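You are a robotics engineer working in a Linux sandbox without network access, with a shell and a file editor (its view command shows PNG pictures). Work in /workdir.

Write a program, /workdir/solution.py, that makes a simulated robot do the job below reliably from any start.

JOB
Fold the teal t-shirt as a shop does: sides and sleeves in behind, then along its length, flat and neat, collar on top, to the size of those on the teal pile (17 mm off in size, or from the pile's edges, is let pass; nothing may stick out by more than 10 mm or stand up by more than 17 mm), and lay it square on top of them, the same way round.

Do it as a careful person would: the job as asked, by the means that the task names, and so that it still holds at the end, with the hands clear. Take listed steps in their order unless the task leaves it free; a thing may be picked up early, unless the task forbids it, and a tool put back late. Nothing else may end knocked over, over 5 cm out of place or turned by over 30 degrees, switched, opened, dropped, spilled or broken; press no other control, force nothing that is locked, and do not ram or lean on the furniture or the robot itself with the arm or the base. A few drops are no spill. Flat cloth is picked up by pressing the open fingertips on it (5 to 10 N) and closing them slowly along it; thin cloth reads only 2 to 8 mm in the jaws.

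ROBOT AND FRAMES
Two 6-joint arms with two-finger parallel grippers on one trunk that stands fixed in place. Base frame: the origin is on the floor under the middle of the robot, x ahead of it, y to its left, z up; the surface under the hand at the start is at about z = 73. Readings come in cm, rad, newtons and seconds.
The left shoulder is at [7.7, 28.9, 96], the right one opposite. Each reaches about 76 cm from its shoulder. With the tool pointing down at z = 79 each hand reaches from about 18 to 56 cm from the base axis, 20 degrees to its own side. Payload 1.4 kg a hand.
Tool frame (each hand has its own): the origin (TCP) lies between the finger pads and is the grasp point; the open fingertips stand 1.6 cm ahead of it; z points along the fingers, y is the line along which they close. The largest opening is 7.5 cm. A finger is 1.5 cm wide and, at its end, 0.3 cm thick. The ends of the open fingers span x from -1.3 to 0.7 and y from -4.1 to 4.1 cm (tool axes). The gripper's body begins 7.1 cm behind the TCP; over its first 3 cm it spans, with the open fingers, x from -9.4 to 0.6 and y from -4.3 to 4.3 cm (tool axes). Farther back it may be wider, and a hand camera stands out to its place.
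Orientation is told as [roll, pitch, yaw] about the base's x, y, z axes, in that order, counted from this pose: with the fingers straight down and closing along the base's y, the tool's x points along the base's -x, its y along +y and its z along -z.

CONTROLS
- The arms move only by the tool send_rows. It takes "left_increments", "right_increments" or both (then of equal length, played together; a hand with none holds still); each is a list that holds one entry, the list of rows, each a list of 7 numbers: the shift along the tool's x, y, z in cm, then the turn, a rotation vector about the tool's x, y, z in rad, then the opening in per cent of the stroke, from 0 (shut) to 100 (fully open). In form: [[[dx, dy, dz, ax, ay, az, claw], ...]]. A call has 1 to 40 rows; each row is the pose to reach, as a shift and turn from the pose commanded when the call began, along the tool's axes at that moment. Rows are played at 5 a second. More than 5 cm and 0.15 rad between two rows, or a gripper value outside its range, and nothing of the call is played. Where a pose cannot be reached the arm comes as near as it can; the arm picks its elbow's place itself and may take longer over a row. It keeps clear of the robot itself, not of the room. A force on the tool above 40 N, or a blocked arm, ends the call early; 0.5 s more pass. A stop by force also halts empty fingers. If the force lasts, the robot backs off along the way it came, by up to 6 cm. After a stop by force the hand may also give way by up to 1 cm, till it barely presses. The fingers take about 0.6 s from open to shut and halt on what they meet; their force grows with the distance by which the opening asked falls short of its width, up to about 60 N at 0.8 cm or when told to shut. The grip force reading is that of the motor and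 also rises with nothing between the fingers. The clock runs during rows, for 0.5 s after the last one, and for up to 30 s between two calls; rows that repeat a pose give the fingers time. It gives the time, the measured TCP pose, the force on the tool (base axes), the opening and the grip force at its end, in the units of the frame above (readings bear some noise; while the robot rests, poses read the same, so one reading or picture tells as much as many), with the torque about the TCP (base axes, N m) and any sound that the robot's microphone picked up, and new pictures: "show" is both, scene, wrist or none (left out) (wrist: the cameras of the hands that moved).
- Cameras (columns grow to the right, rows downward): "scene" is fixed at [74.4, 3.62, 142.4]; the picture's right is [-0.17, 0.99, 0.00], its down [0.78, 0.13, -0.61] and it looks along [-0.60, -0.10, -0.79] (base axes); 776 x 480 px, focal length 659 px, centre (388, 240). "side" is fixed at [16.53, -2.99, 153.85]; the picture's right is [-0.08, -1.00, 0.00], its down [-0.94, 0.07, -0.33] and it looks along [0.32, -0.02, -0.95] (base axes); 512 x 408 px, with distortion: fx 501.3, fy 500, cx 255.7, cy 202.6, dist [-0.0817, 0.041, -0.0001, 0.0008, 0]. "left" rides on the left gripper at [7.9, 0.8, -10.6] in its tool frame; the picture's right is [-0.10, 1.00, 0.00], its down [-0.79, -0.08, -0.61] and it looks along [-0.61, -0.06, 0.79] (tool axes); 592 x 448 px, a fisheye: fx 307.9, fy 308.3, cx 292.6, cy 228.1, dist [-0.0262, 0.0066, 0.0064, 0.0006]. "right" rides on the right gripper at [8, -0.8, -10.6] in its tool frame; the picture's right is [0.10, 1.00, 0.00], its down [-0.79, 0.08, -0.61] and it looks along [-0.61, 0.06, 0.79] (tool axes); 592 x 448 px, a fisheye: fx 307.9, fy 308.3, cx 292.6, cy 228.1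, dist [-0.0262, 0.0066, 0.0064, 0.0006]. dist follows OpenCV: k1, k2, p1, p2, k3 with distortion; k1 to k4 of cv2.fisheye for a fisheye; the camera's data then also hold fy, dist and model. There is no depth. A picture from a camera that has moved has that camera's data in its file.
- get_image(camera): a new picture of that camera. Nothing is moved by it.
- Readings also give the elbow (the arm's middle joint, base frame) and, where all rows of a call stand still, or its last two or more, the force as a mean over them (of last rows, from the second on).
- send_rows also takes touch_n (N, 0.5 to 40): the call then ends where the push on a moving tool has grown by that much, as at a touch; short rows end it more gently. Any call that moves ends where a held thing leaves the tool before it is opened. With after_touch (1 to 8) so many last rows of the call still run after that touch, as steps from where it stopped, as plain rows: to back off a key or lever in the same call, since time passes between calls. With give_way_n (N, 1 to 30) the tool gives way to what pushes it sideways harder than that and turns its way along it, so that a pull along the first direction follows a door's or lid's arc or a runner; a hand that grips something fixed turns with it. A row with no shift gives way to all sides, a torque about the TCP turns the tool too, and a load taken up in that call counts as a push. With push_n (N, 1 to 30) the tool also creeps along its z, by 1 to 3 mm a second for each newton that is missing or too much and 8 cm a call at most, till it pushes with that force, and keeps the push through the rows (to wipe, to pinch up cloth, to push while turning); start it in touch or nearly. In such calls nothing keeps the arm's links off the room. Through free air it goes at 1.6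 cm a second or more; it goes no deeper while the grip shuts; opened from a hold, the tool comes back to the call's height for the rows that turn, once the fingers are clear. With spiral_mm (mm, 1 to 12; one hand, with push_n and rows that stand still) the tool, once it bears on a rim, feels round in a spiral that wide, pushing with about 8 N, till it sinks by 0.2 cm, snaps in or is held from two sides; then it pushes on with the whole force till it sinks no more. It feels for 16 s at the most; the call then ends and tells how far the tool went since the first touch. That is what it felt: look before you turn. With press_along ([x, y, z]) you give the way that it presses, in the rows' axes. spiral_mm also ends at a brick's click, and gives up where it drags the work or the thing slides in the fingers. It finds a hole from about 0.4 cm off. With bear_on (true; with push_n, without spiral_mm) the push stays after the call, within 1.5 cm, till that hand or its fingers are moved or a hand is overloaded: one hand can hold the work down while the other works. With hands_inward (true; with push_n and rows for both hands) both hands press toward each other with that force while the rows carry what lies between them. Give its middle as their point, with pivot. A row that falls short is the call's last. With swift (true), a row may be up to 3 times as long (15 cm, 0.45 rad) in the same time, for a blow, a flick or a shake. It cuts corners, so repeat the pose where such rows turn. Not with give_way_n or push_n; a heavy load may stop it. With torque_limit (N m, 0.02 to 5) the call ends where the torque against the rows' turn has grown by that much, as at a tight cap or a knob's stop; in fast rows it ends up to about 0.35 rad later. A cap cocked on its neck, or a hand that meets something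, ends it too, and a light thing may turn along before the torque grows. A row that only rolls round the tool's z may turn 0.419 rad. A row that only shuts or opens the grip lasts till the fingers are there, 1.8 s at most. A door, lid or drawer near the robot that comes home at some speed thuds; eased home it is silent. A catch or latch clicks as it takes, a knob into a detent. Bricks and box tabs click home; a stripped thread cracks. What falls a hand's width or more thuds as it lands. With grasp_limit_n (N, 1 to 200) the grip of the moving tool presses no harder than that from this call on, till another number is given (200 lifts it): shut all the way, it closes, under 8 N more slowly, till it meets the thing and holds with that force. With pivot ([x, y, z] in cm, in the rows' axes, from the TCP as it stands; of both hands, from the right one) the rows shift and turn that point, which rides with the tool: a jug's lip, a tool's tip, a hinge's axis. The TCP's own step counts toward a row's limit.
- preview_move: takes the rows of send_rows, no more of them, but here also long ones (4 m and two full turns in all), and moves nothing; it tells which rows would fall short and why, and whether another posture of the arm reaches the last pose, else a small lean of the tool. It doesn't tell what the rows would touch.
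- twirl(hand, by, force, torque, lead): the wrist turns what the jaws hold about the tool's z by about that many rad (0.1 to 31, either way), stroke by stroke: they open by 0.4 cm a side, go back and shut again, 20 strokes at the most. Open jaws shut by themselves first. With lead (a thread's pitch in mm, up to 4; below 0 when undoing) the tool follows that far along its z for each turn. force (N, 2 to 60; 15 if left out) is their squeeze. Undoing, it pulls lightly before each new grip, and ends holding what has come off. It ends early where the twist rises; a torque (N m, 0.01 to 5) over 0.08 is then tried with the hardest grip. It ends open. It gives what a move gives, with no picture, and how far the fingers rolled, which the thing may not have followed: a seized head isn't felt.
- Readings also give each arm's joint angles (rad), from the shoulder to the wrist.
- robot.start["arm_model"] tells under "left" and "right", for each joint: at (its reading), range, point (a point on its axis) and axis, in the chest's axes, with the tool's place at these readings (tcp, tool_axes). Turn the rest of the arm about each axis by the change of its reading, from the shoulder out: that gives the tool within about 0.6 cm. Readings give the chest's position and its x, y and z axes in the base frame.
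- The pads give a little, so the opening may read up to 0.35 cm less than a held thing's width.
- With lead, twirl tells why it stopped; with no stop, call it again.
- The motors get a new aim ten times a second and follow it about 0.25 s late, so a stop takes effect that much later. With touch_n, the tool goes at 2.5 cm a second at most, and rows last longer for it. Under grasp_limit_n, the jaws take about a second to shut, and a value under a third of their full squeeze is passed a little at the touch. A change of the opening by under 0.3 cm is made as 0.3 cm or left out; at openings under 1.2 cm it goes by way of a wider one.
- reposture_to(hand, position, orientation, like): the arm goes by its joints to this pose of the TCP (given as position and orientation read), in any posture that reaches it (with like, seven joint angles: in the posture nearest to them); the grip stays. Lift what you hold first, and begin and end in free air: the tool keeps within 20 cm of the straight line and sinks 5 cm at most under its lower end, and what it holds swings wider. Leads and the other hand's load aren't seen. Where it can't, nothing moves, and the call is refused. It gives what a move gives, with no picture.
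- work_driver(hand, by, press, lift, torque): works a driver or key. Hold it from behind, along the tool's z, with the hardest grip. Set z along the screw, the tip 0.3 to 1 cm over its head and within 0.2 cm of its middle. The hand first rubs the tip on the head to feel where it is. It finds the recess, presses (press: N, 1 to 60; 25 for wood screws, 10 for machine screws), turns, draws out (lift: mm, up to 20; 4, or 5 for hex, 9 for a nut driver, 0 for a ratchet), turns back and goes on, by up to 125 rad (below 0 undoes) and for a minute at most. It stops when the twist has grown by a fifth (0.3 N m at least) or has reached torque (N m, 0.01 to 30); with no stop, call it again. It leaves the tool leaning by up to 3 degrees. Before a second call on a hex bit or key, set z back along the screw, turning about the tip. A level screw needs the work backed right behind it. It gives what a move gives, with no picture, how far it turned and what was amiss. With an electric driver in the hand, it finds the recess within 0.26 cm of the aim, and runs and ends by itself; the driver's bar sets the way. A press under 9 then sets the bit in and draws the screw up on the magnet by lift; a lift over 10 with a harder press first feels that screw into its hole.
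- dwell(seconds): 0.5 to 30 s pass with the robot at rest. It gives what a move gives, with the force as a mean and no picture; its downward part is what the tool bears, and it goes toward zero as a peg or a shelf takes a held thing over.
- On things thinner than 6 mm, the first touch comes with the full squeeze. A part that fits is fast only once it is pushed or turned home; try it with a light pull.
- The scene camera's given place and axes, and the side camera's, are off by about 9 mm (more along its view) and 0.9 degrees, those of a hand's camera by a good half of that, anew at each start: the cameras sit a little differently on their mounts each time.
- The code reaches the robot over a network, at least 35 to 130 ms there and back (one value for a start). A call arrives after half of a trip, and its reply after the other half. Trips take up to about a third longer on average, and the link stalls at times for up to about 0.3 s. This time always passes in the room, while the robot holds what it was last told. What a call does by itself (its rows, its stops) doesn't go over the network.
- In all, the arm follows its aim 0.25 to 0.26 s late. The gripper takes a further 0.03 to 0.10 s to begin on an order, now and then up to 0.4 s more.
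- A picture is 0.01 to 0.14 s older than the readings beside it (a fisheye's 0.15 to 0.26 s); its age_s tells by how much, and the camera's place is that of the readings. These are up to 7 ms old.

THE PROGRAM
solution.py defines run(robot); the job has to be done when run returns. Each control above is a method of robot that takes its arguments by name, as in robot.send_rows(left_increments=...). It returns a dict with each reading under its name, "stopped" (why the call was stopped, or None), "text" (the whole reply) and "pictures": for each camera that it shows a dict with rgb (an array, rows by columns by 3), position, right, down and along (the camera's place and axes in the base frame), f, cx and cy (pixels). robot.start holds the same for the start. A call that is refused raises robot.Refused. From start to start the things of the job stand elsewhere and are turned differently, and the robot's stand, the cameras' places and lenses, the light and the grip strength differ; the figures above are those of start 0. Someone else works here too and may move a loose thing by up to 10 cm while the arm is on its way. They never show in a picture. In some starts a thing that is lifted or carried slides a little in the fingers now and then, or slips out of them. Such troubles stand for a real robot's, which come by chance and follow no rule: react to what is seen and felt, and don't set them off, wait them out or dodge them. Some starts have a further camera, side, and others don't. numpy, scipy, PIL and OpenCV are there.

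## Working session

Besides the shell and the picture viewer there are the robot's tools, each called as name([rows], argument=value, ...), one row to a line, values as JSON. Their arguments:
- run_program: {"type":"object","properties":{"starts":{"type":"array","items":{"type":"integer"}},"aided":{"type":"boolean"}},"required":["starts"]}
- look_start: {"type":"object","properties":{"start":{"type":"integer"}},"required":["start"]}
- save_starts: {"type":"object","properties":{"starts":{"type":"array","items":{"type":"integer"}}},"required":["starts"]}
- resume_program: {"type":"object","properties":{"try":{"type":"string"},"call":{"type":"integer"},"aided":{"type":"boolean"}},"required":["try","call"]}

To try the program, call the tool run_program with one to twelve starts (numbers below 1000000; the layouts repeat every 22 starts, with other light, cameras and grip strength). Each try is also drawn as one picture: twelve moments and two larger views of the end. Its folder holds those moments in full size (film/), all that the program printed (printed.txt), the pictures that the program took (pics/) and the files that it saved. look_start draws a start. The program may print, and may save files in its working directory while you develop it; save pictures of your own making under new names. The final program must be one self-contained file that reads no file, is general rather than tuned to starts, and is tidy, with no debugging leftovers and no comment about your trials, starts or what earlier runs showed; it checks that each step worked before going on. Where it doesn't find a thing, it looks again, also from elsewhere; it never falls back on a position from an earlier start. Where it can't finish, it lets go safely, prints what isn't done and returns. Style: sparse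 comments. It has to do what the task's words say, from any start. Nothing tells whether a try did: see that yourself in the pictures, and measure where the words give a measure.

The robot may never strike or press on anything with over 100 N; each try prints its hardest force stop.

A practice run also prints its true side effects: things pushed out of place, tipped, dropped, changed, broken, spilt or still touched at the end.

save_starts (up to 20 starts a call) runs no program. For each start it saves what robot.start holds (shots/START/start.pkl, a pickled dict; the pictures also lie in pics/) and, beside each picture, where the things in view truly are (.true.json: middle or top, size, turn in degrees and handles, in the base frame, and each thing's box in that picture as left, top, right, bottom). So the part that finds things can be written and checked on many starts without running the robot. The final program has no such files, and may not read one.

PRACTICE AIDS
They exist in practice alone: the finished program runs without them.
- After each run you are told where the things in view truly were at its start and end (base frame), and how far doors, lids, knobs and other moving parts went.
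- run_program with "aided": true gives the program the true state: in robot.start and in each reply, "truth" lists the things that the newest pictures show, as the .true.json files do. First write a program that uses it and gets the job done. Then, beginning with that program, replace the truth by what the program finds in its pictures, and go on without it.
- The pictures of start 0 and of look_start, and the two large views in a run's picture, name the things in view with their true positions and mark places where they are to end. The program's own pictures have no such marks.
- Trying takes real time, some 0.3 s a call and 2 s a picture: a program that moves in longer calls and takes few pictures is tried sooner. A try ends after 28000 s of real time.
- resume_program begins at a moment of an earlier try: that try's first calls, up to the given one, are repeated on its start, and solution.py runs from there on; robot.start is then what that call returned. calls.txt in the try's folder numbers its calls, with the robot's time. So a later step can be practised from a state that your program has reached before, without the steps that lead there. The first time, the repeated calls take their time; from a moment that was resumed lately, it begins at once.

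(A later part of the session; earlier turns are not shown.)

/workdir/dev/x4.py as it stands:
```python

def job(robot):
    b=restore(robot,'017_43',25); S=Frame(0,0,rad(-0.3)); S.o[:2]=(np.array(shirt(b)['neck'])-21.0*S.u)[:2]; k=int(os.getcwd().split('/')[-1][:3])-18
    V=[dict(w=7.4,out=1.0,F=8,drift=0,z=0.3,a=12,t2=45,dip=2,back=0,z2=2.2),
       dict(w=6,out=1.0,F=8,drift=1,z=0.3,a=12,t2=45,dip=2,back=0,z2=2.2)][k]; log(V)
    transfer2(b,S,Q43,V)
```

```bash
cd /workdir; cat src/c_job.py; cat src/dbg.py
```

```text
WORK = Frame((27.6, 0, TABLE), 0.)
GRIP = 8
TUNE = dict(end_sleeve=1.2, end_hem=1.2, short=2.6, w=7.4, out=1.0, F=8, drift=0., a=12., t1=20, t2=45, dip=2., e=-1.2, c=0., z2=2.2)


class Job:
    def __init__(self, robot):
        self.hands = Hands(robot)
        self.home_errors = None
        self.views = []
        self.pile = None

    def go_home(self):
        ways = {}
        for h in HANDS:
            arm = self.hands[h]
            if self.home_errors:
                arm.errors = self.home_errors[h]
            tip = arm.goal.tip
            ways[h] = [Step(tip + 4 * UP - 3 * arm.outward(tip))] * int(tip[2] < TABLE + 15)
            ways[h].append(Step(np.array([35, SIGN[h] * 22, TABLE + 26]), tool(0, (-rad(4), 0)), 0.))
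        return self.hands.go(ways, 4.5, 0.14, rest=2, look=True)

    def find_pile(self):
        arm = self.hands['left']
        for x, y in ((30, 42), (40, 32), (30, 54), (44, 52), (26, 32)):
            tip = np.array([x, y, TABLE + 26])
            R = arm.leaning(tip, lambda t: tool(0, -rad(t) * arm.outward(tip)), 3)
            view, = self.hands.go({'left': [Step(tip, R, 0.)]}, 4.5, rest=2, look=True)
            frame = find_print(view, PILE_HEIGHT)
            if frame:
                Print(frame).fit([view], (8, 4, 2))
                self.pile = frame
                return
        raise Impasse('the teal pile was not found')

    def find_shirt(self):
        for _ in range(2):
            self.views = self.go_home()
            shirt = find_shirt(self.views, self.pile)
            if shirt:
                first = self.home_errors is None
                shirt.fit(self.views, (40, 30, 15, 8, 4, 3), (0.4, 3.) if first else (0.2, 0.7))
                if first:
                    for view in self.views:
                        view.arm.adopt(view)
                        view.moved = np.zeros(6)
                    self.home_errors = {h: self.hands[h].errors for h in HANDS}
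                shirt.misfit = misfit(shirt, self.views, self.pile)
                return shirt
        raise Impasse('the shirt was not found')

    def aim(self, shirt, views):
        """Refine the outline and the hands' poses by close views."""
        shirt.fit(self.views + views, (30, 15, 8, 4, 3), (0.3, 1.2))
        if min(view.agreement for view in views) < 0.5:
            raise Setback('the shirt is not where it was')
        for view in views:
            view.arm.adopt(view)

    def drag(self, shirt):
        """Pull the flat shirt toward the work place by whichever edge leads."""
        S = shirt.frame
        low = {v: max(5, (28.2 - S(0, v)[0]) / S.u[0]) for v in (-13.5, 13.5)}
        edges = {'collar': (0, (35, 17), (35, -17), (5, 5)), 'hem': (180, (3, 12), (3, -12), (10, 10)),
                 'right': (-90, (low[-13.5], -13.5), (30, -19), (35, 12)),
                 'left': (90, (30, 19), (low[13.5], 13.5), (12, 35))}
        pulls = {name: np.array([[np.cos(a), np.sin(a), ((u - MIDDLE) * np.sin(a) - v * np.cos(a)) / GYRATION]
                                 for u, v in spots for a in rad([way - 40, way + 40])]).T
                 for name, (way, *spots, _) in edges.items()}
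        plans = []
        for names in [(n,) for n in edges] + [(a, b) for a in ('collar', 'hem', 'right') for b in ('right', 'left')
                                              if a != b]:
            A = np.hstack([pulls[n] for n in names])
            x, left_over = nnls(np.vstack([A, np.full(A.shape[1], 0.06)]), np.r_[S.twist_to(WORK), 0])
            twist = A[:, :4] @ x[:4]
            if np.linalg.norm(twist) > 0.5:
                plans.append((left_over + 0.7 * len(names), names[0], twist))
        _, name, twist = min(plans, key=lambda plan: plan[0])
        T, spots, rolls = S.slid(twist), dict(zip(HANDS, edges[name][1:3])), dict(zip(HANDS, edges[name][3]))
        count = int(max(np.linalg.norm(S(*spot) - T(*spot)) for spot in spots.values()) / 1.3) + 2
        above, slide = {}, {}
        for h, spot in spots.items():
            arm = self.hands[h]
            R0, R1 = (arm.leaning(p, lambda t: tool(0, [0, SIGN[h] * rad(rolls[h]), 0] - rad(t) * arm.outward(p)))
                      for p in (S(*spot), T(*spot)))
            z = clearance(R0, 0.6) + 0.2
            above[h] = [Step(np.array([32, SIGN[h] * 12, TABLE + 12]), R0, 0.6)] * (rolls[h] > 30)
            above[h] += [Step(S(*spot, 7), R0, 0.6), Step(S(*spot, z + 1.8))]
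            slide[h] = [Step(S(*spot, z + dz), R0, 0.6) for dz in (1.2, 0.6, 0)]
            taut = 0.3 * unit(T(*spot) - T(*spots[OTHER[h]]))
            for k in np.arange(count + 1) / count:
                R = blend(R0, R1, k)
                slide[h].append(Step(S.slid(k * twist)(*spot, clearance(R, 0.6) + 0.2) + k * taut, R, 0.6, 3))
        self.hands.go(above, 4)
        self.hands.play(slide)

    def pinch(self, spots, gap, push, depth=0., drift=0.):
        """Press the open fingertips on the cloth, close them along it and lift a little.

        spots gives for each hand the middle of the jaws, the direction into the cloth and the hand's posture.
        """
        def at(h, opening, inward, z=0.):
            middle, into, R = spots[h]
            return middle + inward * gap / 2 * into + (clearance(R, opening) + depth + z) * UP

        self.hands.go({h: [Step(at(h, gap, 0, 1.2), spots[h][2]), Step(at(h, gap, 0)), Step(push=push)]
                       for h in spots}, 0.6, grasp_limit_n=GRIP)
        ks = np.linspace(0, 1, int(gap / 0.5) + 1)[1:]
        self.hands.play({h: [Step(at(h, gap * (1 - k), drift * k), spots[h][2], gap * (1 - k), push) for k in ks]
                         for h in spots}, grasp_limit_n=GRIP)
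        self.hands.go({h: [Step(at(h, 0, 1, 1))] for h in spots}, 0.8, holding=True)

    def fold_side(self, shirt, own):
        """One hand takes the cuff, the other the corner of the hem, and both lay the side over the back."""
        other, g, gap = OTHER[own], SIGN[own], 4.5
        nominal = {own: np.array([32.3, g * 24.7]), other: np.array([3., g * 16.65])}

        def jaws(h):
            return shirt.frame(*nominal[h] + shirt.near(*nominal[h]) + [0, g * (0.7 - gap / 2)])

        S = shirt.frame
        R = {own: self.hands[own].leaning(jaws(own), lambda t: S.tool(-t, g), 18),
             other: self.hands[other].leaning(jaws(other), lambda t: S.tool(0, g, -8 * g) @ mat([0, -rad(t), 0]),
                                              0, 15, 1)}
        self.aim(shirt, self.hands.go({
            own: [Step(jaws(own) + 6 * UP, R[own], gap), Step(jaws(own) + 2.7 * UP)],
            other: [Step(S(5, -g * 6, 14), S.tool(0, -g * 20), gap),
                    Step(jaws(other) - 3 * g * S.v + 5 * UP, S.tool(0, -g * 15)),
                    Step(jaws(other) + 2.7 * UP, R[other])]}, 4, rest=2, look=True))
        S = shirt.frame
        self.pinch({h: (jaws(h), -g * S.v, R[h]) for h in HANDS}, gap, 7)
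        paths = {}
        for h, (u, v) in nominal.items():
            begin = g * S.local(self.hands[h].goal.tip)[1]
            end = 2 * HALF_WIDTH - (g * v + 0.7 - gap) + TUNE['end_sleeve' if h == own else 'end_hem']
            radius = (begin - end) / 2
            if h == own:
                R1 = self.hands[h].leaning(S(u, g * end, 2), lambda t: S.tool(
                    -min(t, 36), g * max(0, t - 36) + g * min(t, 36) * 0.3, -g * 12), 0, 66, 2.5)
                height, land, turned = 0.55 * radius, 1.8 if shirt.stage == 'flat' else 2.3, 2.6
            else:
                R1, height, land, turned = S.tool(0, -g * 45), 2.5, 1.8, 1.3
            paths[h] = [Step(S(u, g * (end + radius * (1 + np.cos(a))),
                               1.2 + (land - 1.2) * a / np.pi + height * np.sin(a)), blend(R[h], R1, a / turned), 0.)
                        for a in np.pi * np.arange(1, 17) / 16]
        self.hands.play(paths, holding=True)
        self.hands.go({h: [Step(gap=1.6), Step(), Step(path[-1].tip - 2.5 * g * S.v + 0.8 * UP),
                           Step(path[-1].tip - 3 * g * S.v + 3 * UP - 2 * (h == own) * S.u)]
                       for h, path in paths.items()}, 1.5)

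    def fold_length(self, shirt):
        """Lift the hem with both hands, draw the strip nearer and lay the hem down short of the neck."""
        gap, v, slide, top = 4.5, 6.5, 5.4, 17.
        S = shirt.axis(0, 42)

        def posture(h, back):
            return mat(-rad(back) * S.v) @ S.tool(0, SIGN[h] * 30, -SIGN[h] * 90)

        def jaws(h):
            return S(shirt.end(S, SIGN[h] * v) + gap / 2, SIGN[h] * v)

        self.aim(shirt, self.hands.go({h: [Step(jaws(h) + 3 * SIGN[h] * S.v + 9 * UP, posture(h, 6), gap),
                                           Step(jaws(h) + 4 * UP)] for h in HANDS}, 4, rest=2, look=True))
        S = shirt.axis(0, 42)
        S = Frame(S(S.local(shirt.neck())[0] - NECK, 0), S.yaw)
        self.pinch({h: (jaws(h), S.u, posture(h, 6)) for h in HANDS}, gap, 7, 0.2)
        begin = np.mean([S.local(jaws(h))[0] for h in HANDS]) + gap / 2
        end, crease = NECK - TUNE['short'] - 1.45 - (gap - 1.3) - slide, 22 - slide
        way = curve([(begin, 1.5, 0), (gap - 2, 6, 0), (gap - 3.5, 11, 0.1), (gap - 1, 15, 0.2), (crease, top, 0.5),
                     ((crease + end) / 2 + 1, 0.65 * top + 1, 0.8), (end, 3.5, 1)], 26)
        last = {h: self.hands[h].leaning(S(end, SIGN[h] * v, 3.5), lambda t: posture(h, t), -9, spare=0.5)
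                for h in HANDS}
        paths = {h: [Step(S(u, SIGN[h] * (v + 0.7 * min(1, 2.5 * k)), z), blend(posture(h, 6), last[h], k), 0.)
                     for u, z, k in way] for h in HANDS}
        views = self.hands.play({h: path[:15] + path[14:15] for h, path in paths.items()}, look=True, holding=True)

        expected = shirt.neck() - slide * S.u
        shirt.frame = Frame(shirt.frame.o - slide * S.u, shirt.frame.yaw)
        shirt.used = (shirt.mix @ shirt.nominal)[:, 0] > 28
        shirt.fit(views, (40, 25, 12, 6, 3), (0.3, 1.2))
        off = np.zeros(3)
        if min(view.agreement for view in views) > 0.5:
            off = np.clip((shirt.neck() - expected) @ S.u, -3, 3) * S.u
        self.hands.play({h: [step._replace(tip=step.tip + min(1, i / 7) * off) for i, step in enumerate(path[15:], 1)]
                         for h, path in paths.items()}, holding=True)
        self.hands.go({h: [Step(gap=2.), Step(), Step(S(end + 1.5, SIGN[h] * (v + 2), 5) + off),
                           Step(S(end + 1, SIGN[h] * (v + 4), 8) + off, posture(h, 15))] for h in HANDS}, 1.5)

    def survey(self):
        """Measure the pile from above, with the hand turned as it will lay the shirt down."""
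        arm, P = self.hands['left'], self.pile
        views = []
        for u, v, z in ((2, 0, 21), (-4, -3, 12), (-5, 0, 5)):
            tip = P(u, v, z)
            R = arm.leaning(tip, lambda t: P.tool(-t, 0, 90), 0, 66)
            views += self.hands.go({'left': [Step(tip, R, 0.)]}, 4, 0.14, rest=2, look=True)
        frame = find_print(views[0], PILE_HEIGHT)
        dots = frame and Print(frame).fit(views, (12, 8, 4, 2), (0.3, 2.))
        if not dots or min(view.agreement for view in views) < 0.5:
            raise Setback('the pile is not where it was')
        arm.adopt(views[-1])
        self.pile, self.pile_errors = dots.frame, arm.errors
        self.hands.go({'left': [Step(arm.goal.tip + 10 * UP)]}, 4)

    def take_packet(self, shirt):
        arm, gap = self.hands['left'], TUNE['w']
        S = shirt.axis(CREASE, 42)

        def jaws():
            return S(shirt.end(S, 0) - TUNE['out'] + gap / 2, 0)

        R = arm.leaning(jaws(), lambda t: S.tool(0, t, -90))
        views = self.hands.go({'left': [Step(jaws() + 10 * UP, R, gap), Step(jaws() + 5.5 * UP)],
                               'right': [Step(np.array([30, -36, TABLE + 22]))]}, 4, rest=2, look=True)
        self.aim(shirt, views[:1])
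        S = shirt.axis(CREASE, 42)
        self.pinch({'left': (jaws(), S.u, R)}, gap, TUNE['F'], 0.3, TUNE['drift'])
        self.hands.go({'left': [Step(jaws() + 3 * S.u + 12 * UP, S.tool(-10, 10, -90)),
                                Step(jaws() + 3 * S.v + 23 * UP, S.tool(-20, 10, -90)),
                                Step(np.array([36, 18, TABLE + 28]), tool(rad(-70)))]}, 2, holding=True)

    def lay(self):
        """Turn the hanging packet round and lay it on the pile from the far edge toward the robot."""
        arm, P = self.hands['left'], self.pile
        depth = TUNE['w'] - TUNE['out']
        hang, far, near = 2 * HALF_LENGTH - depth + 1.5, TUNE['a'], depth - HALF_LENGTH + TUNE['e']
        arm.errors = self.pile_errors
        R0 = arm.leaning(P(far, 0, hang + 2), lambda t: P.tool(-t, 0, 90), TUNE['t1'], 66)
        R1 = P.tool(-np.clip((P(near, 0)[0] - 25) * 4, -12, TUNE['t2']), 0, 90)
        self.hands.go({'left': [Step(np.array([36, 24, TABLE + 28]), tool(rad(20))),
                                Step(np.array([38, 30, TABLE + 28]), tool(P.yaw + rad(90))),
                                Step(P(far, TUNE['c'], hang + 4), R0)]}, 2, rest=3, look=True, holding=True)
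        way = curve([(far, hang + 4, 0), (far - 1, hang - TUNE['dip'], 0), (far - 8, 0.62 * hang, 0.4),
                     (near + 2, 5, 0.9), (near, TUNE['z2'], 1)], 22)
        self.hands.play({'left': [Step(P(u, TUNE['c'], z), blend(R0, R1, k), 0.) for u, z, k in way]}, holding=True)
        self.hands.go({'left': [Step(gap=3.5), Step(), Step(arm.goal.tip + UP - (depth + 1) * R1[:, 2])]}, 1.5)

    def inspect(self):
        arm, P = self.hands['left'], self.pile
        self.hands.go({'left': [Step(arm.goal.tip + 8 * UP + 2 * P.u)]}, 4)
        for u, v, z in ((0, 3, 23), (-7, 0, 15), (6, 0, 14)):
            tip = P(u, v, z)
            R = arm.leaning(tip, lambda t: P.tool(-t, 0, 90), 0, 66)
            self.hands.go({'left': [Step(tip, R, 0.)]}, 4, 0.14, rest=2, look=True)

    def recover(self):
        self.hands.go({h: [Step(gap=2.5), Step(), Step(self.hands[h].goal.tip + 4 * UP)] for h in HANDS}, 1.5)

    def step(self):
        shirt = self.find_shirt()
        if shirt.stage == 'flat':
            off = shirt.frame.o - WORK.o
            if not -0.8 < off[0] < 2 or abs(off[1]) > 2 or abs(shirt.frame.yaw) > rad(3):
                self.drag(shirt)
            else:
                self.fold_side(shirt, 'left')
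        elif shirt.stage == 'half':
            self.fold_side(shirt, 'right')
        elif shirt.stage == 'strip':
            self.fold_length(shirt)
        else:
            self.survey()
            self.take_packet(self.find_shirt())
            self.lay()
            self.inspect()
            return True

    def do(self):
        self.find_pile()
        setbacks = 0
        for _ in range(14):
            try:
                if self.step():
                    return
            except Setback as setback:
                setbacks += 1
                self.recover()
                if setbacks > 3:
                    raise Impasse(setback)
        raise Impasse('the shirt does not take the folds')


def run(robot):
    job = Job(robot)
    try:
        job.do()
    except (Impasse, Setback, robot.Refused) as trouble:
        print('Not done:', trouble)


# ---- development hooks ----
import os, sys, time, pickle, traceback, copy
np.set_printoptions(precision=2, suppress=True, linewidth=200)
START = int(os.getcwd().split('start')[-1].split('_')[0]) if 'start' in os.getcwd() else 0
DBG = dict(n=0, t0=time.time(), last=None, job=None, truth={})
def log(*a):
    with open('log.txt', 'a') as f: print(*a, file=f)
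def _truth(name='teal t-shirt'): return DBG['truth'].get(name)
def _caller():
    f = sys._getframe(2)
    while f and f.f_code.co_name in ('send', 'play', 'go', '_send', '_fit', '<dictcomp>', '<listcomp>'): f = f.f_back
    return f.f_code.co_name
def _note(r):
    for t in sorted(r.get('truth') or [], key=lambda t: t['centre'][2]):
        if t['name'] == 'teal t-shirt' or t['centre'][2] > 75.5: DBG['truth'][t['name']] = t
_send0 = Hands.send
def _send(self, paths, options):
    if options.get('show') and DBG.get('both'): options = dict(options, show='both')
    r = _send0(self, paths, options); DBG['n'] += 1; DBG['last'] = r; tag = _caller(); _note(r)
    log(f"#{DBG['n']} {tag} t={r['t']:.1f} real={time.time()-DBG['t0']:.0f} {r['stopped'] or ''}", ' '.join(l[:10] + l[55:] for l in r['text'].split('\n') if 'out of reach' in l))
    for h in paths:
        A = self[h]; p, R = A.pose()
        log('   ', h[0], p, 'err', p - A.goal.tip, np.degrees(vec(R @ A.goal.R.T)).round(1), 'F', r[h + '_contact_force'], 'w', r[h + '_width'], 'g', r[h + '_grip_force'])
    for t in r.get('truth') or []:
        if t['name'] == 'teal t-shirt' and r.get('pictures'): log('    T', t.get('own_corners'), t.get('neck'), 'top', t.get('top_z'))
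    J = DBG['job']
    if r.get('pictures') and J:
        pickle.dump(dict(r=dict(r), arms={h: {**A.__dict__, 'goal': tuple(A.goal)} for h, A in self.arms.items()}, tag=tag, hands=list(paths),
                         home=J.home_errors, pile=J.pile and (J.pile.o, J.pile.yaw), pile_errors=getattr(J, 'pile_errors', None), truth=DBG['truth']), open(f"c{DBG['n']:03d}.pkl", 'wb'))
    return r
Hands.send = _send
_fit0 = Shape.fit
def _fit(self, views, *a):
    t0 = time.process_time(); _fit0(self, views, *a); F = self.frame
    log('  FIT', _caller(), getattr(self, 'stage', 'print'), F.o, np.degrees(F.yaw).round(1), f'cpu {time.process_time()-t0:.2f}')
    for v in views: log('      view', v.moved[:3], np.degrees(v.moved[3:]).round(1), 'agree', round(v.agreement, 2))
    if isinstance(self, Outline):
        log('      du', self.offset[:, 0].round(1)); log('      dv', self.offset[:, 1].round(1)); t = _truth()
        if t: log('      neck err', (self.neck() - t['neck'])[:2], 'corners', [F.local(np.array(c)).round(1).tolist() for c in t['own_corners']])
    else:
        t = _truth('folded teal t-shirt')
        if t: log('      pile true in fit', F.local(np.array(t['centre'])), round((t['yaw'] + 90 - np.degrees(F.yaw) + 180) % 360 - 180, 1))
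    return self
Shape.fit = _fit
_misfit0 = misfit
def misfit(*a):
    m = _misfit0(*a); log('      misfit', m); return m
def rel():
    t, p = _truth(), _truth('folded teal t-shirt')
    if not (t and p): return
    Q = Frame((*p['centre'][:2], 77.2), rad(p['yaw'] + 90)); f = lambda x: ((np.array(x) - Q.o) @ np.c_[Q.u, Q.v, UP]).round(1).tolist()
    log('REL centre', f(t['centre']), 'corners', f(t['corners']), 'neck', f(t['neck']), 'hem', f(t['own_corners'][:2]), 'top', round(t['top_z'] - 77.2, 1))
_rec0 = Job.recover
def _rec(self): log('SETBACK', repr(sys.exc_info()[1])); _rec0(self)
Job.recover = _rec
_init0 = Job.__init__
def _init(self, robot): _init0(self, robot); DBG['job'] = self; _note(robot.start)
Job.__init__ = _init
def restore(robot, run, n):
    d = pickle.load(open(f'/workdir/runs/{run[:3]}_start{run[4:]}/c{int(n):03d}.pkl', 'rb')); J = Job.__new__(Job); H = J.hands = Hands.__new__(Hands); H.robot = robot; H.arms = {}
    for h in HANDS:
        A = H.arms[h] = Arm.__new__(Arm); A.__dict__.update(d['arms'][h]); A.goal = Step(*A.goal)
    J.home_errors, J.pile, J.pile_errors = d['home'], d['pile'] and Frame(*d['pile']), d['pile_errors']
    J.views = [View(d['r']['pictures'][h], H[h]) for h in d['hands']]; DBG.update(n=int(n), job=J, last=d['r'], truth=d['truth']); return J
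_run0 = run
def run(robot):
    try: globals().get('experiment', _run0)(robot)
    except Exception: log(traceback.format_exc()); print('error')
```

```bash
cd /workdir; cat src/xb.py; cat src/x4.py
```

```text
MOCK = False
def snap(J, hands=('left', 'right')):
    return J.hands.go({h: [Step(), Step()] for h in hands}, look=True)
def look(J, stage, expected):
    J.views = J.go_home()
    if MOCK: return Outline(stage, expected)
    shirt = find_shirt(J.views, J.pile, [stage], expected.yaw)
    return shirt.fit(J.views, (40, 30, 15, 8, 4, 3), (0.2, 0.7))
def about(S, u, at, yaw):
    return Frame(Frame((*at[:2], TABLE), yaw)(-u, 0), yaw)
def slide2(J, frames, spots, z, push=3):
    """Both hands press on the spots and follow the frames."""
    above, slide = {}, {}
    for h, spot in spots.items():
        arm = J.hands[h]; ends = []
        for F, k in ((frames[0], -0.5), (frames[-1], 0.5)):
            p, o = F(*spot), F(*spots[OTHER[h]]); d = p - o; dist = np.linalg.norm(d)
            roll = 25 if dist < 20 else 8 + 27 * max(0, -d[0] / dist) ** 2
            yaw = 0.6 * k * (frames[-1].yaw - frames[0].yaw) * (dist < 20)
            ends.append(arm.leaning(p, lambda t: tool(yaw, [0, SIGN[h] * rad(roll), 0] - rad(t) * arm.outward(p)), spare=2.5))
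        R0, R1 = ends; p = frames[0](*spot)
        above[h] = [Step(p + 9 * UP, R0, 0.6), Step(p + (z[h] + 3.5) * UP)]
        slide[h] = [Step(p + (clearance(R0, 0.6) + z[h] + dz) * UP, R0, 0.6) for dz in (2.2, 1.4, 0.7, 0)]
        for k, F in zip(np.linspace(0, 1, len(frames)), frames):
            R = blend(R0, R1, k)
            slide[h].append(Step(F(*spot, clearance(R, 0.6) + z[h]), R, 0.6, push))
    J.hands.go(above, 4); J.hands.play(slide)
    J.hands.go({h: [Step(J.hands[h].goal.tip + 4.5 * UP)] for h in HANDS}, 2)
def turn_strip(J, S):
    c = S(22.5, 0); way = curve([(0, 0, *c[:2]), (1, 0, 45.5, -5), (2, 0, 46.6, -5), (3, 0, 47.3, 0)], 36)[:, 2:]
    frames = [S] + [about(S, 22.5, p, S.yaw + (np.pi - S.yaw) * k) for p, k in zip(way, np.arange(1, 37) / 36)]
    for a in (0, 12, 24):
        slide2(J, frames[a:a + 13], {'left': (36, 0), 'right': (9, 0)}, {'left': 0.5, 'right': 0.3})
    return frames[-1]
def turn_packet2(J, S, goal, yaw):
    uc = 33.2; c = S(uc, 0); frames = [about(S, uc, c + (np.r_[goal, TABLE] - c) * k, S.yaw + (yaw - S.yaw) * k) for k in np.arange(28) / 27]
    for a in (0, 9, 18):
        F = frames[a + 4]; d = np.array([0, 6.8, 0.]); m = frames[a + 4].o * 0 + F(uc, 0)
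        slide2(J, frames[a:a + 10], {h: tuple(F.local(m + SIGN[h] * d)) for h in HANDS}, {h: 0.6 for h in HANDS})
    return frames[-1]
def slide1(J, S, T, uc, turn, push=5, gap=7.4, z=0.6):
    """The left hand's open fingers press on the packet's middle and take it from S to T."""
    arm = J.hands['left']; a, b = S(uc, 0), T(uc, 0)
    count = int(max(np.linalg.norm(b - a) / 1.5, abs(T.yaw - S.yaw) / 0.11)) + 2; path = []
    Fs = [Frame(a + k * (b - a), S.yaw + k * (T.yaw - S.yaw) + rad(turn)) for k in np.arange(count + 1) / count]
    post = lambda F, t: F.tool(-t * (F.u @ arm.outward(F.o)))
    t = next((t for t in range(0, 40, 3) if all(arm.solve(F.o + arm.outward(F.o), post(F, t), arm.at)[1] < 0.01 for F in (Fs[0], Fs[len(Fs) // 2], Fs[-1]))), 0)
    path = [Step(F(0, 0, z + clearance(post(F, t), gap)), post(F, t), gap, push) for F in Fs]
    p, R = path[0].tip, path[0].R
    J.hands.go({'left': [Step(p + 10 * UP, R, gap), Step(p + 4 * UP)], 'right': [Step(np.array([30, -36, TABLE + 22]))]}, 4)
    J.hands.play({'left': [Step(p + dz * UP, R, gap) for dz in (3, 2.2, 1.4, 0.7, 0)] + path + path[-1:]})
    J.hands.go({'left': [Step(arm.goal.tip + 6 * UP)]}, 2)
def posture2(F, h, back):
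    return mat(-rad(back) * F.v) @ F.tool(0, SIGN[h] * 30, -SIGN[h] * 90)
def fold_collar(J, shirt, low):
    H = J.hands; gap, v = 4.5, 7.0; slide, top = (2.5, 8.) if low else (6.5, 17.)
    def frame():
        S = shirt.axis(0, 42); return S, Frame(S(S.local(shirt.neck())[0], 0), S.yaw - np.pi)
    S, F = frame(); jaws = lambda h: F(-0.5 + gap / 2, SIGN[h] * v)
    J.aim(shirt, H.go({h: [Step(jaws(h) + 3 * SIGN[h] * F.v + 9 * UP, posture2(F, h, 6), gap), Step(jaws(h) + 4 * UP)] for h in HANDS}, 4, rest=2, look=True))
    S, F = frame()
    J.pinch({h: (jaws(h), F.u, posture2(F, h, 6)) for h in HANDS}, gap, 7, 0.2)
    hem = F.local(S(shirt.end(S, 0), 0))[0]; end, crease = hem + 2.7 - 3.6 - slide, 22 - slide
    if low: way = curve([(4, 1.5, 0), (3.5, 4, 0), (6, 6.5, 0.1), (crease, top, 0.5), ((crease + end) / 2 + 1, top - 1, 0.8), (end, 3.5, 1)], 26)
    else: way = curve([(4, 1.5, 0), (2.5, 6, 0), (1.3, 11, 0.1), (3.5, 15, 0.2), (crease, top, 0.5), ((crease + end) / 2 + 1, 0.65 * top + 1, 0.8), (end, 3.5, 1)], 26)
    last = {h: H[h].leaning(F(end + 1.5, SIGN[h] * v, 3.5), lambda t: posture2(F, h, t), -9, spare=1.) for h in HANDS}
    paths = {h: [Step(F(u, SIGN[h] * (v + 0.7 * min(1, 2.5 * k)), z), blend(posture2(F, h, 6), last[h], k), 0.) for u, z, k in way] for h in HANDS}
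    for a, b in ((0, 15), (15, 21), (21, 26)): H.play({h: p[a:b] for h, p in paths.items()}, look=True, holding=True)
    H.go({h: [Step(gap=2.), Step(), Step(F(end + 1.5, SIGN[h] * (v + 2), 5)), Step(F(end, SIGN[h] * (v + 4), 8), posture2(F, h, 24))] for h in HANDS}, 1.5)
    return Frame(F(-slide, 0), F.yaw)
def flip(J, shirt, reverse):
    """Two hands take the near end, let the packet hang and lay it down the other way up."""
    H = J.hands; gap, v, out = (7.0, 6.3, 0.8) if reverse else (5.5, 6.3, 1.0)
    def frame():
        S = shirt.axis(CREASE, 42)
        return Frame(S(S.local(shirt.neck())[0] + 0.8, 0), S.yaw - np.pi) if reverse else Frame(S(shirt.end(S, 0), 0), S.yaw)
    F = frame(); jaws = lambda h: F(gap / 2 - out, SIGN[h] * v); back = 9 if reverse else 5
    J.aim(shirt, H.go({h: [Step(jaws(h) + 3 * SIGN[h] * F.v + 10 * UP, posture2(F, h, back), gap), Step(jaws(h) + 5.5 * UP)] for h in HANDS}, 4, rest=2, look=True))
    F = frame(); J.pinch({h: (jaws(h), F.u, posture2(F, h, back)) for h in HANDS}, gap, 8, 0.2, 1.)
    d = gap - out; L = 22.5 - d; x0 = F(d, 0)[0]; G = Frame((0, F(d, 0)[1], TABLE), 0.); xh = 33
    up = curve([(x0, 1.5, 0), (x0 + 0.3 * (xh - x0) - 1, 8, 0.3), (xh - 1, L - 1, 0.9), (xh, L + 3.5, 1)], 16)
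    H.play({h: [Step(G(x, SIGN[h] * (v + 0.6 * k), z), posture2(G, h, back * (1 - k)), 0.) for x, z, k in up] for h in HANDS}, look=True, holding=True)
    down = curve([(xh, L + 3.5, 0), (xh + 2, L, 0), (xh + 0.5 * L, 0.7 * L, 0.4), (xh + L, 6, 0.9), (xh + L + 2.5, 2.5, 1)], 18)
    last = {h: H[h].leaning(G(xh + L + 4, SIGN[h] * v, 2.5), lambda t: posture2(G, h, t), -21, spare=1.) for h in HANDS}
    H.play({h: [Step(G(x, SIGN[h] * (v + 0.6), z), blend(posture2(G, h, 0), last[h], k), 0.) for x, z, k in down] for h in HANDS}, look=True, holding=True)
    e = xh + L + 2.5
    H.go({h: [Step(gap=2.5), Step(), Step(G(e + 2.5, SIGN[h] * (v + 2), 4.5)), Step(G(e + 3, SIGN[h] * (v + 4), 8), posture2(G, h, 15))] for h in HANDS}, 1.5)
    return about(G, 33.2, G(e + d - 11.5, 0), 0. if reverse else np.pi)
def tow(J, shirt, gap, high, low_at):
    H = J.hands; arm = H['left']; P = J.pile; out = 0.8
    def middle(): S = shirt.axis(CREASE, 42); return S, (shirt.end(S, 0) + S.local(shirt.neck())[0] + 1.6) / 2
    S, uc = middle(); c = P(0, -26.5); T = about(S, uc, c, P.yaw)
    slide1(J, S, T, uc, 0)
    arm.errors = J.pile_errors; J.views = []
    tip = P(0, -19, 14); R = arm.leaning(tip, lambda t: P.tool(-t), 6)
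    views = H.go({'left': [Step(tip, R, gap)], 'right': [Step(np.array([min(P.o[0], 44), P.o[1] - 52, TABLE + 22]), tool(rad(75), (-rad(5), -rad(20))), 0.)]}, 4, 0.14, rest=2, look=True)
    shirt.frame = Frame(T.o + shirt.frame.o * 0, T.yaw); shirt.offset[:, 1] -= shirt.offset[:, 1].mean() * 0
    dots = Print(P).fit(views[:1], (12, 8, 4, 2), (0.01, 0.01)); P2 = dots.frame
    shirt.fit(views[:1], (30, 15, 8, 4, 3), (0.01, 0.01)); S, uc = middle(); half = (shirt.edge(uc, 1) + shirt.edge(uc, -1)) / 2
    log('beside', P2.local(S(uc, 0)), np.degrees(S.yaw - P2.yaw), 'half', half, 'length', 2 * (uc - shirt.end(S, 0)), 'pile moved', P.local(P2.o))
    P = P2; jaws = S(uc - 0.3, half + out - gap / 2); R = arm.leaning(jaws, lambda t: S.tool(-t, 9), 0)
    H.go({'left': [Step(jaws + 9 * UP, R), Step(jaws + 5 * UP)]}, 4)
    J.pinch({'left': (jaws, -S.v, R)}, gap, 8, 0.2, 1.); snap(J)
    u0, v0 = P.local(arm.goal.tip); v1 = half + out - gap + 0.5; h = high - PILE_HEIGHT
    way = curve([(v0, -2.9, 0, u0), (v0 + 1.5, h - 3, 0.4, u0), (-15, h, 0.8, (u0 - 0.3) / 2), (low_at, h, 1, -0.3), ((low_at + v1) / 2, 2.5 + 0.15 * (h - 2.5), 1, -0.3), (v1, 1.8, 1, -0.3)], 24)
    end = P(0, v1 + 4, 3)
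    R1 = arm.leaning(end, lambda t: P.tool(-max(0, t - 30) * 0.5 - 10, 45 - t), 0, 75, 1)
    path = [Step(P(u, v, z), blend(R, R1, k), 0.) for v, z, k, u in way]
    for a, b in ((0, 8), (8, 13), (13, 18), (18, 24)): H.play({'left': path[a:b], 'right': [H['right'].goal]}, look=True, holding=True)
    H.go({'left': [Step(gap=2.5), Step(), Step(arm.goal.tip + 2.2 * UP + 4 * P.v), Step(arm.goal.tip + 7 * UP + 4 * P.v)]}, 1.5)
def final(J):
    arm, P = J.hands['left'], J.pile
    for u, v, z in ((0, 0, 18), (-4, -8, 11), (-4, 8, 11)):
        tip = P(u, v, z); R = arm.leaning(tip, lambda t: P.tool(-t), 6, 66)
        J.hands.go({'left': [Step(tip, R, 0.)], 'right': [Step()]}, 4, 0.11, rest=2, look=True)
    rel()
PLAN = {0: ('P1', 0), 1: ('P1', 1), 2: ('P2', 0), 3: ('P3', 0)}
def experiment(robot):
    kind, low = PLAN[START // 22 % 4]; towing = [(4.5, 8.5, -5), (6, 11, -4), (6, 8.5, -3)][START // 88 % 3]; log(kind, low, towing); DBG['both'] = True
    J = Job(robot); J.find_pile(); J.survey()
    for _ in range(8):
        shirt = J.find_shirt()
        if shirt.stage == 'strip': break
        off = shirt.frame.o - WORK.o
        if shirt.stage == 'half': J.fold_side(shirt, 'right')
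        elif not -0.8 < off[0] < 2 or abs(off[1]) > 2 or abs(shirt.frame.yaw) > rad(3): J.drag(shirt)
        else: J.fold_side(shirt, 'left')
    if kind == 'P1':
        shirt = look(J, 'strip', turn_strip(J, shirt.axis(0, 42)))
        shirt = look(J, 'packet', fold_collar(J, shirt, low))
    else:
        TUNE['short'] = 1.2 if kind == 'P2' else 2.
        J.fold_length(shirt); shirt = look(J, 'packet', shirt.frame)
        if kind == 'P2':
            shirt = look(J, 'packet', turn_packet2(J, shirt.axis(CREASE, 42), (37.5, -2), np.pi))
            shirt = look(J, 'packet', flip(J, shirt, True))
        else:
            shirt = look(J, 'packet', flip(J, shirt, False))
            S = shirt.axis(CREASE, 42); T = about(S, 33.2, (42, 2), 0.); slide1(J, S, T, 33.2, -90)
            shirt = look(J, 'packet', T)
    tow(J, shirt, *towing); final(J)
def mock_patch(M):
    global MOCK; MOCK = True
```

```bash
cd /workdir; cat dev/mock2.py; cat dev/off.py; cat dev/pp.py; cat dev/seq.py
```

```text
import sys,os,pickle,importlib,numpy as np
sys.path[:0]=['/workdir','/workdir/dev']
from cam import load,truth
import solution as S
import col
from g1 import C,BOX
class Mock:
    class Refused(Exception): pass
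    def __init__(s,n):
        s.start=load(n%22); t,p=truth(n%22); s.start['truth']=[t]+p; s.A={h:S.Arm(h,s.start) for h in S.HANDS}; s.r=dict(s.start); s.r.pop('truth'); s.r['text']=''
        oc=np.array(t['own_corners']); d=np.array(t['neck'])-oc[:2].mean(0); s.F=S.Frame((*oc[:2].mean(0)[:2],73),np.arctan2(d[1],d[0])); s.stage='flat'; s.P=S.Frame((*p[0]['centre'][:2],77.2),S.rad(p[0]['yaw']+90))
    def send_rows(s,swift=False,show=None,**k):
        L={h:[] for h in S.HANDS}; r=dict(s.r); r['stopped']=None; worst=0
        for h,A in s.A.items():
            if h+'_increments' not in k: continue
            rows=np.array(k[h+'_increments'][0]); assert len(rows)<=40 and rows[:,6].min()>=0 and rows[:,6].max()<=100
            full=np.vstack([np.zeros(7),rows]); m=3 if swift else 1
            assert np.linalg.norm(np.diff(full[:,:3],axis=0),axis=1).max()<=5*m
            assert max(np.linalg.norm(S.vec(S.mat(x[3:6]).T@S.mat(y[3:6]))) for x,y in zip(full,full[1:]))<=0.15*m
            p0,R0=A.chain(A.aim)[:2]; p0=p0-R0@S.TIP
            for x in rows:
                R=R0@S.mat(x[3:6]); A.aim=A.solve(p0+R0@x[:3]+R@S.TIP,R,A.aim)[0]; L[h].append(col.links(h,A.aim))
                d=A.aim-S.SAG-A.q; A.q=A.q+np.sign(d)*np.maximum(abs(d)-S.FRICTION,0)
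            p,R=A.chain(A.q)[:2]
            if p[2]<73.1: A.q=A.solve(np.r_[p[:2],73.1],R,A.q)[0]
            q=np.zeros(7); q[S.JOINTS]=A.q; r[h+'_joint angles']=list(q); r[h+'_width']=max(0.3,rows[-1,6]*0.075); n=len(rows)
        L={h:np.array(L[h] or [col.links(h,A.aim)]) for h,A in s.A.items()}; G=col.gap(L['left'],L['right'],C); S.log(f"gap {G.min():.1f} at {G.argmin()}/{len(G)} stand {min(col.stand(l,C,BOX).min() for l in L.values()):.1f}"+(' swift' if swift else ''))
        r['t']=r['t']+n*0.2+0.6; s.r=r; return r
if __name__=='__main__':
  for n in map(int,sys.argv[2:]):
    d=f'/tmp/mock/x_start{n}'; os.makedirs(d,exist_ok=True); os.chdir(d); importlib.reload(S)
    if os.path.exists('log.txt'): os.remove('log.txt')
    M=Mock(n)
    class V:
        def __init__(s,p,arm): s.arm=arm; s.agreement=1; s.moved=np.zeros(6)
    S.View=V; S.Shape.fit=lambda s,*a:s; S.misfit=lambda *a:0; S.Arm.adopt=lambda *a:None; S.pickle=type('p',(),dict(dump=lambda *a:None))
    S.find_shirt=lambda *a:S.Outline(M.stage,M.F); S.find_print=lambda *a:M.P
    slid=S.Frame.slid
    def wrap(name,after):
        f=getattr(S.Job,name)
        def g(s,*a): r=f(s,*a); after(); return r
        g.__code__=g.__code__.replace(co_name='go'); setattr(S.Job,name,g)
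    def sl(s,t): M.T=slid(s,t); return M.T
    S.Frame.slid=sl
    wrap('drag',lambda:setattr(M,'F',M.T)); wrap('fold_side',lambda:setattr(M,'stage',{'flat':'half','half':'strip'}[M.stage]))
    wrap('fold_length',lambda:(setattr(M,'stage','packet'),setattr(M,'F',S.Frame(M.F(-5.4,0),M.F.yaw))))
    rows0=S.Arm.rows
    def rows(s,path):
        q=s.q; w=0
        for st in path: q,e=s.solve(st.tip,st.R,q); w=max(w,e)
        if w>0.3: S.log(f'lean {np.degrees(w/3):.0f}')
        return rows0(s,path)
    S.Arm.rows=rows
    if hasattr(S,'mock_patch'): S.mock_patch(M)
    S.run(M); T=open('log.txt').read().split('\n'); g=''; out=[]; le=''
    for l in T:
        if l.startswith('gap'): g=l
        elif l.startswith('lean'): le+=' '+l
        elif l.startswith('#'):
            w=g.split()
            if sys.argv[1]=='v' or le or float(w[1])<1.5 or float(w[5])<1: out.append(l.split(' real')[0]+' '+g+le)
            le=''; last=l
        elif l and not l.startswith('    ') and not l.startswith('{') and not l.startswith('REL'): out.append(l)
    print('==',n,last.split(' real')[0]); print('\n'.join(out))
import sys,os,pickle,re,glob; sys.path[:0]=['/workdir','/workdir/dev']
os.makedirs('/tmp/t10',exist_ok=True); os.chdir('/tmp/t10')
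from solution import *
import solution as SOL
SOL.log=lambda *a: None
def runs(prefix):
    return [prefix[:3]+'_'+d.split('start')[1] for d in sorted(glob.glob(f'/workdir/runs/{prefix[:3]}_start{prefix[4:] or "*"}'),key=lambda d:int(d.split('start')[1]))]
def path(run): return f'/workdir/runs/{run[:3]}_start{run[4:]}'
def calls(run,tag=None):
    return [int(n) for n,t in re.findall(r'^#(\d+) (\S+)',open(path(run)+'/log.txt').read(),re.M) if tag in(None,t) and os.path.exists(path(run)+f'/c{int(n):03d}.pkl')]
def at(run,n): return restore(None,run,n)
def true_pile():
    p=DBG['truth']['folded teal t-shirt']; return Frame((*p['centre'][:2],77.2),rad(p['yaw']+90))
def ortho(view,F,ur,vr,z=0,k=12):
    U,V=np.meshgrid(np.arange(ur[1],ur[0],-1/k),np.arange(vr[1],vr[0],-1/k),indexing='ij'); q=view.project(F(U,V,z)).astype(np.float32)
    im=cv2.remap(view.picture['rgb'],q[...,0],q[...,1],cv2.INTER_CUBIC)[...,::-1]
    return np.clip(im*(170/np.percentile(view.picture['rgb'],90)),0,255).astype(np.uint8).copy(), (lambda u,v:(int((vr[1]-v)*k),int((ur[1]-u)*k)))
def sheet(ims,cols,name='m.png'):
    ims=list(ims)+[ims[0]*0]*(-len(ims)%cols); cv2.imwrite('/workdir/dev/'+name,np.vstack([np.hstack(ims[i:i+cols]) for i in range(0,len(ims),cols)]))
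def heights(views,F,ur,vr,zs,k=6,win=4.):
    U,V=np.meshgrid(np.arange(ur[1],ur[0],-1/k),np.arange(vr[1],vr[0],-1/k),indexing='ij'); G=lambda a,s:cv2.GaussianBlur(a,(0,0),s)
    gs=[np.log(v.picture['rgb'].astype(np.float32).sum(2)+10) for v in views]; sc=[]
    for z in zs:
        o=[]
        for v,g in zip(views,gs):
            q=v.project(F(U,V,z)).astype(np.float32); a=cv2.remap(G(g,0.7),q[...,0],q[...,1],cv2.INTER_LINEAR); a=a-G(a,2.5); o.append(a/np.sqrt(G(a*a,2.5)+2e-5))
        sc.append(sum(G(o[i]*o[j],win) for i in range(len(o)) for j in range(i))/(len(o)*(len(o)-1)/2))
    sc=np.array(sc); from scipy.ndimage import gaussian_filter1d,median_filter
    sc=gaussian_filter1d(sc,1,axis=0); return median_filter(np.array(zs)[sc.argmax(0)],5),sc.max(0)
def colour(Z,C,lo=0,hi=6):
    im=cv2.applyColorMap(np.clip((Z-lo)/(hi-lo)*255,0,255).astype(np.uint8),cv2.COLORMAP_TURBO); im[C<0.2]//=4; return im
import sys,pickle,cv2,numpy as np,glob,re
# pp.py cols width runs(013_43,...) tag[:nth]/cam,... [crop]
cols,w=int(sys.argv[1]),int(sys.argv[2]); ims=[]
for run in sys.argv[3].split(','):
  for d in sorted(glob.glob(f'/workdir/runs/{run[:3]}_start{run[4:] or "*"}'),key=lambda d:int(d.split('start')[1])):
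    calls=re.findall(r'^#(\d+) (\S+)',open(d+'/log.txt').read(),re.M)
    for spec in sys.argv[4].split(','):
        spec,cams=spec.split('/'); tag,_,nth=spec.partition(':'); ns=[int(tag)] if tag.isdigit() else [int(n) for n,t in calls if t==tag and glob.glob(d+f'/c{int(n):03d}.pkl')]
        for c in cams:
            c={'l':'left','r':'right','s':'scene','d':'side'}[c]
            try: n=ns[int(nth or -1)]; r=pickle.load(open(d+f'/c{n:03d}.pkl','rb')); i=r['r']['pictures'][c]['rgb'][...,::-1].copy()
            except Exception: ims.append(np.zeros((10,w,3),np.uint8)); continue
            i=np.clip(i*(160/np.percentile(i,90)),0,255).astype(np.uint8)
            if len(sys.argv)>5 and c in('left','right'): x0,y0,x1,y1=map(int,sys.argv[5].split(',')); i=i[y0:y1,x0:x1]
            i=cv2.resize(i,(w,int(w*i.shape[0]/i.shape[1])),interpolation=cv2.INTER_AREA if w<i.shape[1] else cv2.INTER_CUBIC)
            cv2.putText(i,f"{d.split('/')[-1].replace('start','')} #{n} {r['tag']} {c}",(4,14),0,0.45,(0,255,255),1); ims.append(i)
h=max(i.shape[0] for i in ims); out=np.zeros((h*((len(ims)+cols-1)//cols),w*cols,3),np.uint8)
for k,i in enumerate(ims): out[k//cols*h:k//cols*h+i.shape[0],k%cols*w:k%cols*w+w]=i
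cv2.imwrite('/workdir/dev/m.png',out)
exec(open('/workdir/dev/off.py').read())
# seq.py runs first_nth ncols : ortho views of the successive go_home calls
ims=[]; N=int(sys.argv[2])
for run in sys.argv[1].split(','):
    ns=calls(run,'go_home')[-N:]
    for n in [None]*(N-len(ns))+ns:
        if n is None: ims.append(None); continue
        J=at(run,n); t=DBG['truth']['teal t-shirt']; c=np.array(t['centre']); F=Frame((c[0],c[1],73),0.)
        im,f=ortho(J.views[0],F,(-25,25),(-15,15),1.5,6.5); cv2.putText(im,run+f" #{n} {t['top_z']-73:.1f}",(4,14),0,0.5,(0,255,255),1); ims.append(im)
z=next(i for i in ims if i is not None)*0
sheet([z if i is None else i for i in ims],int(sys.argv[3]))
```

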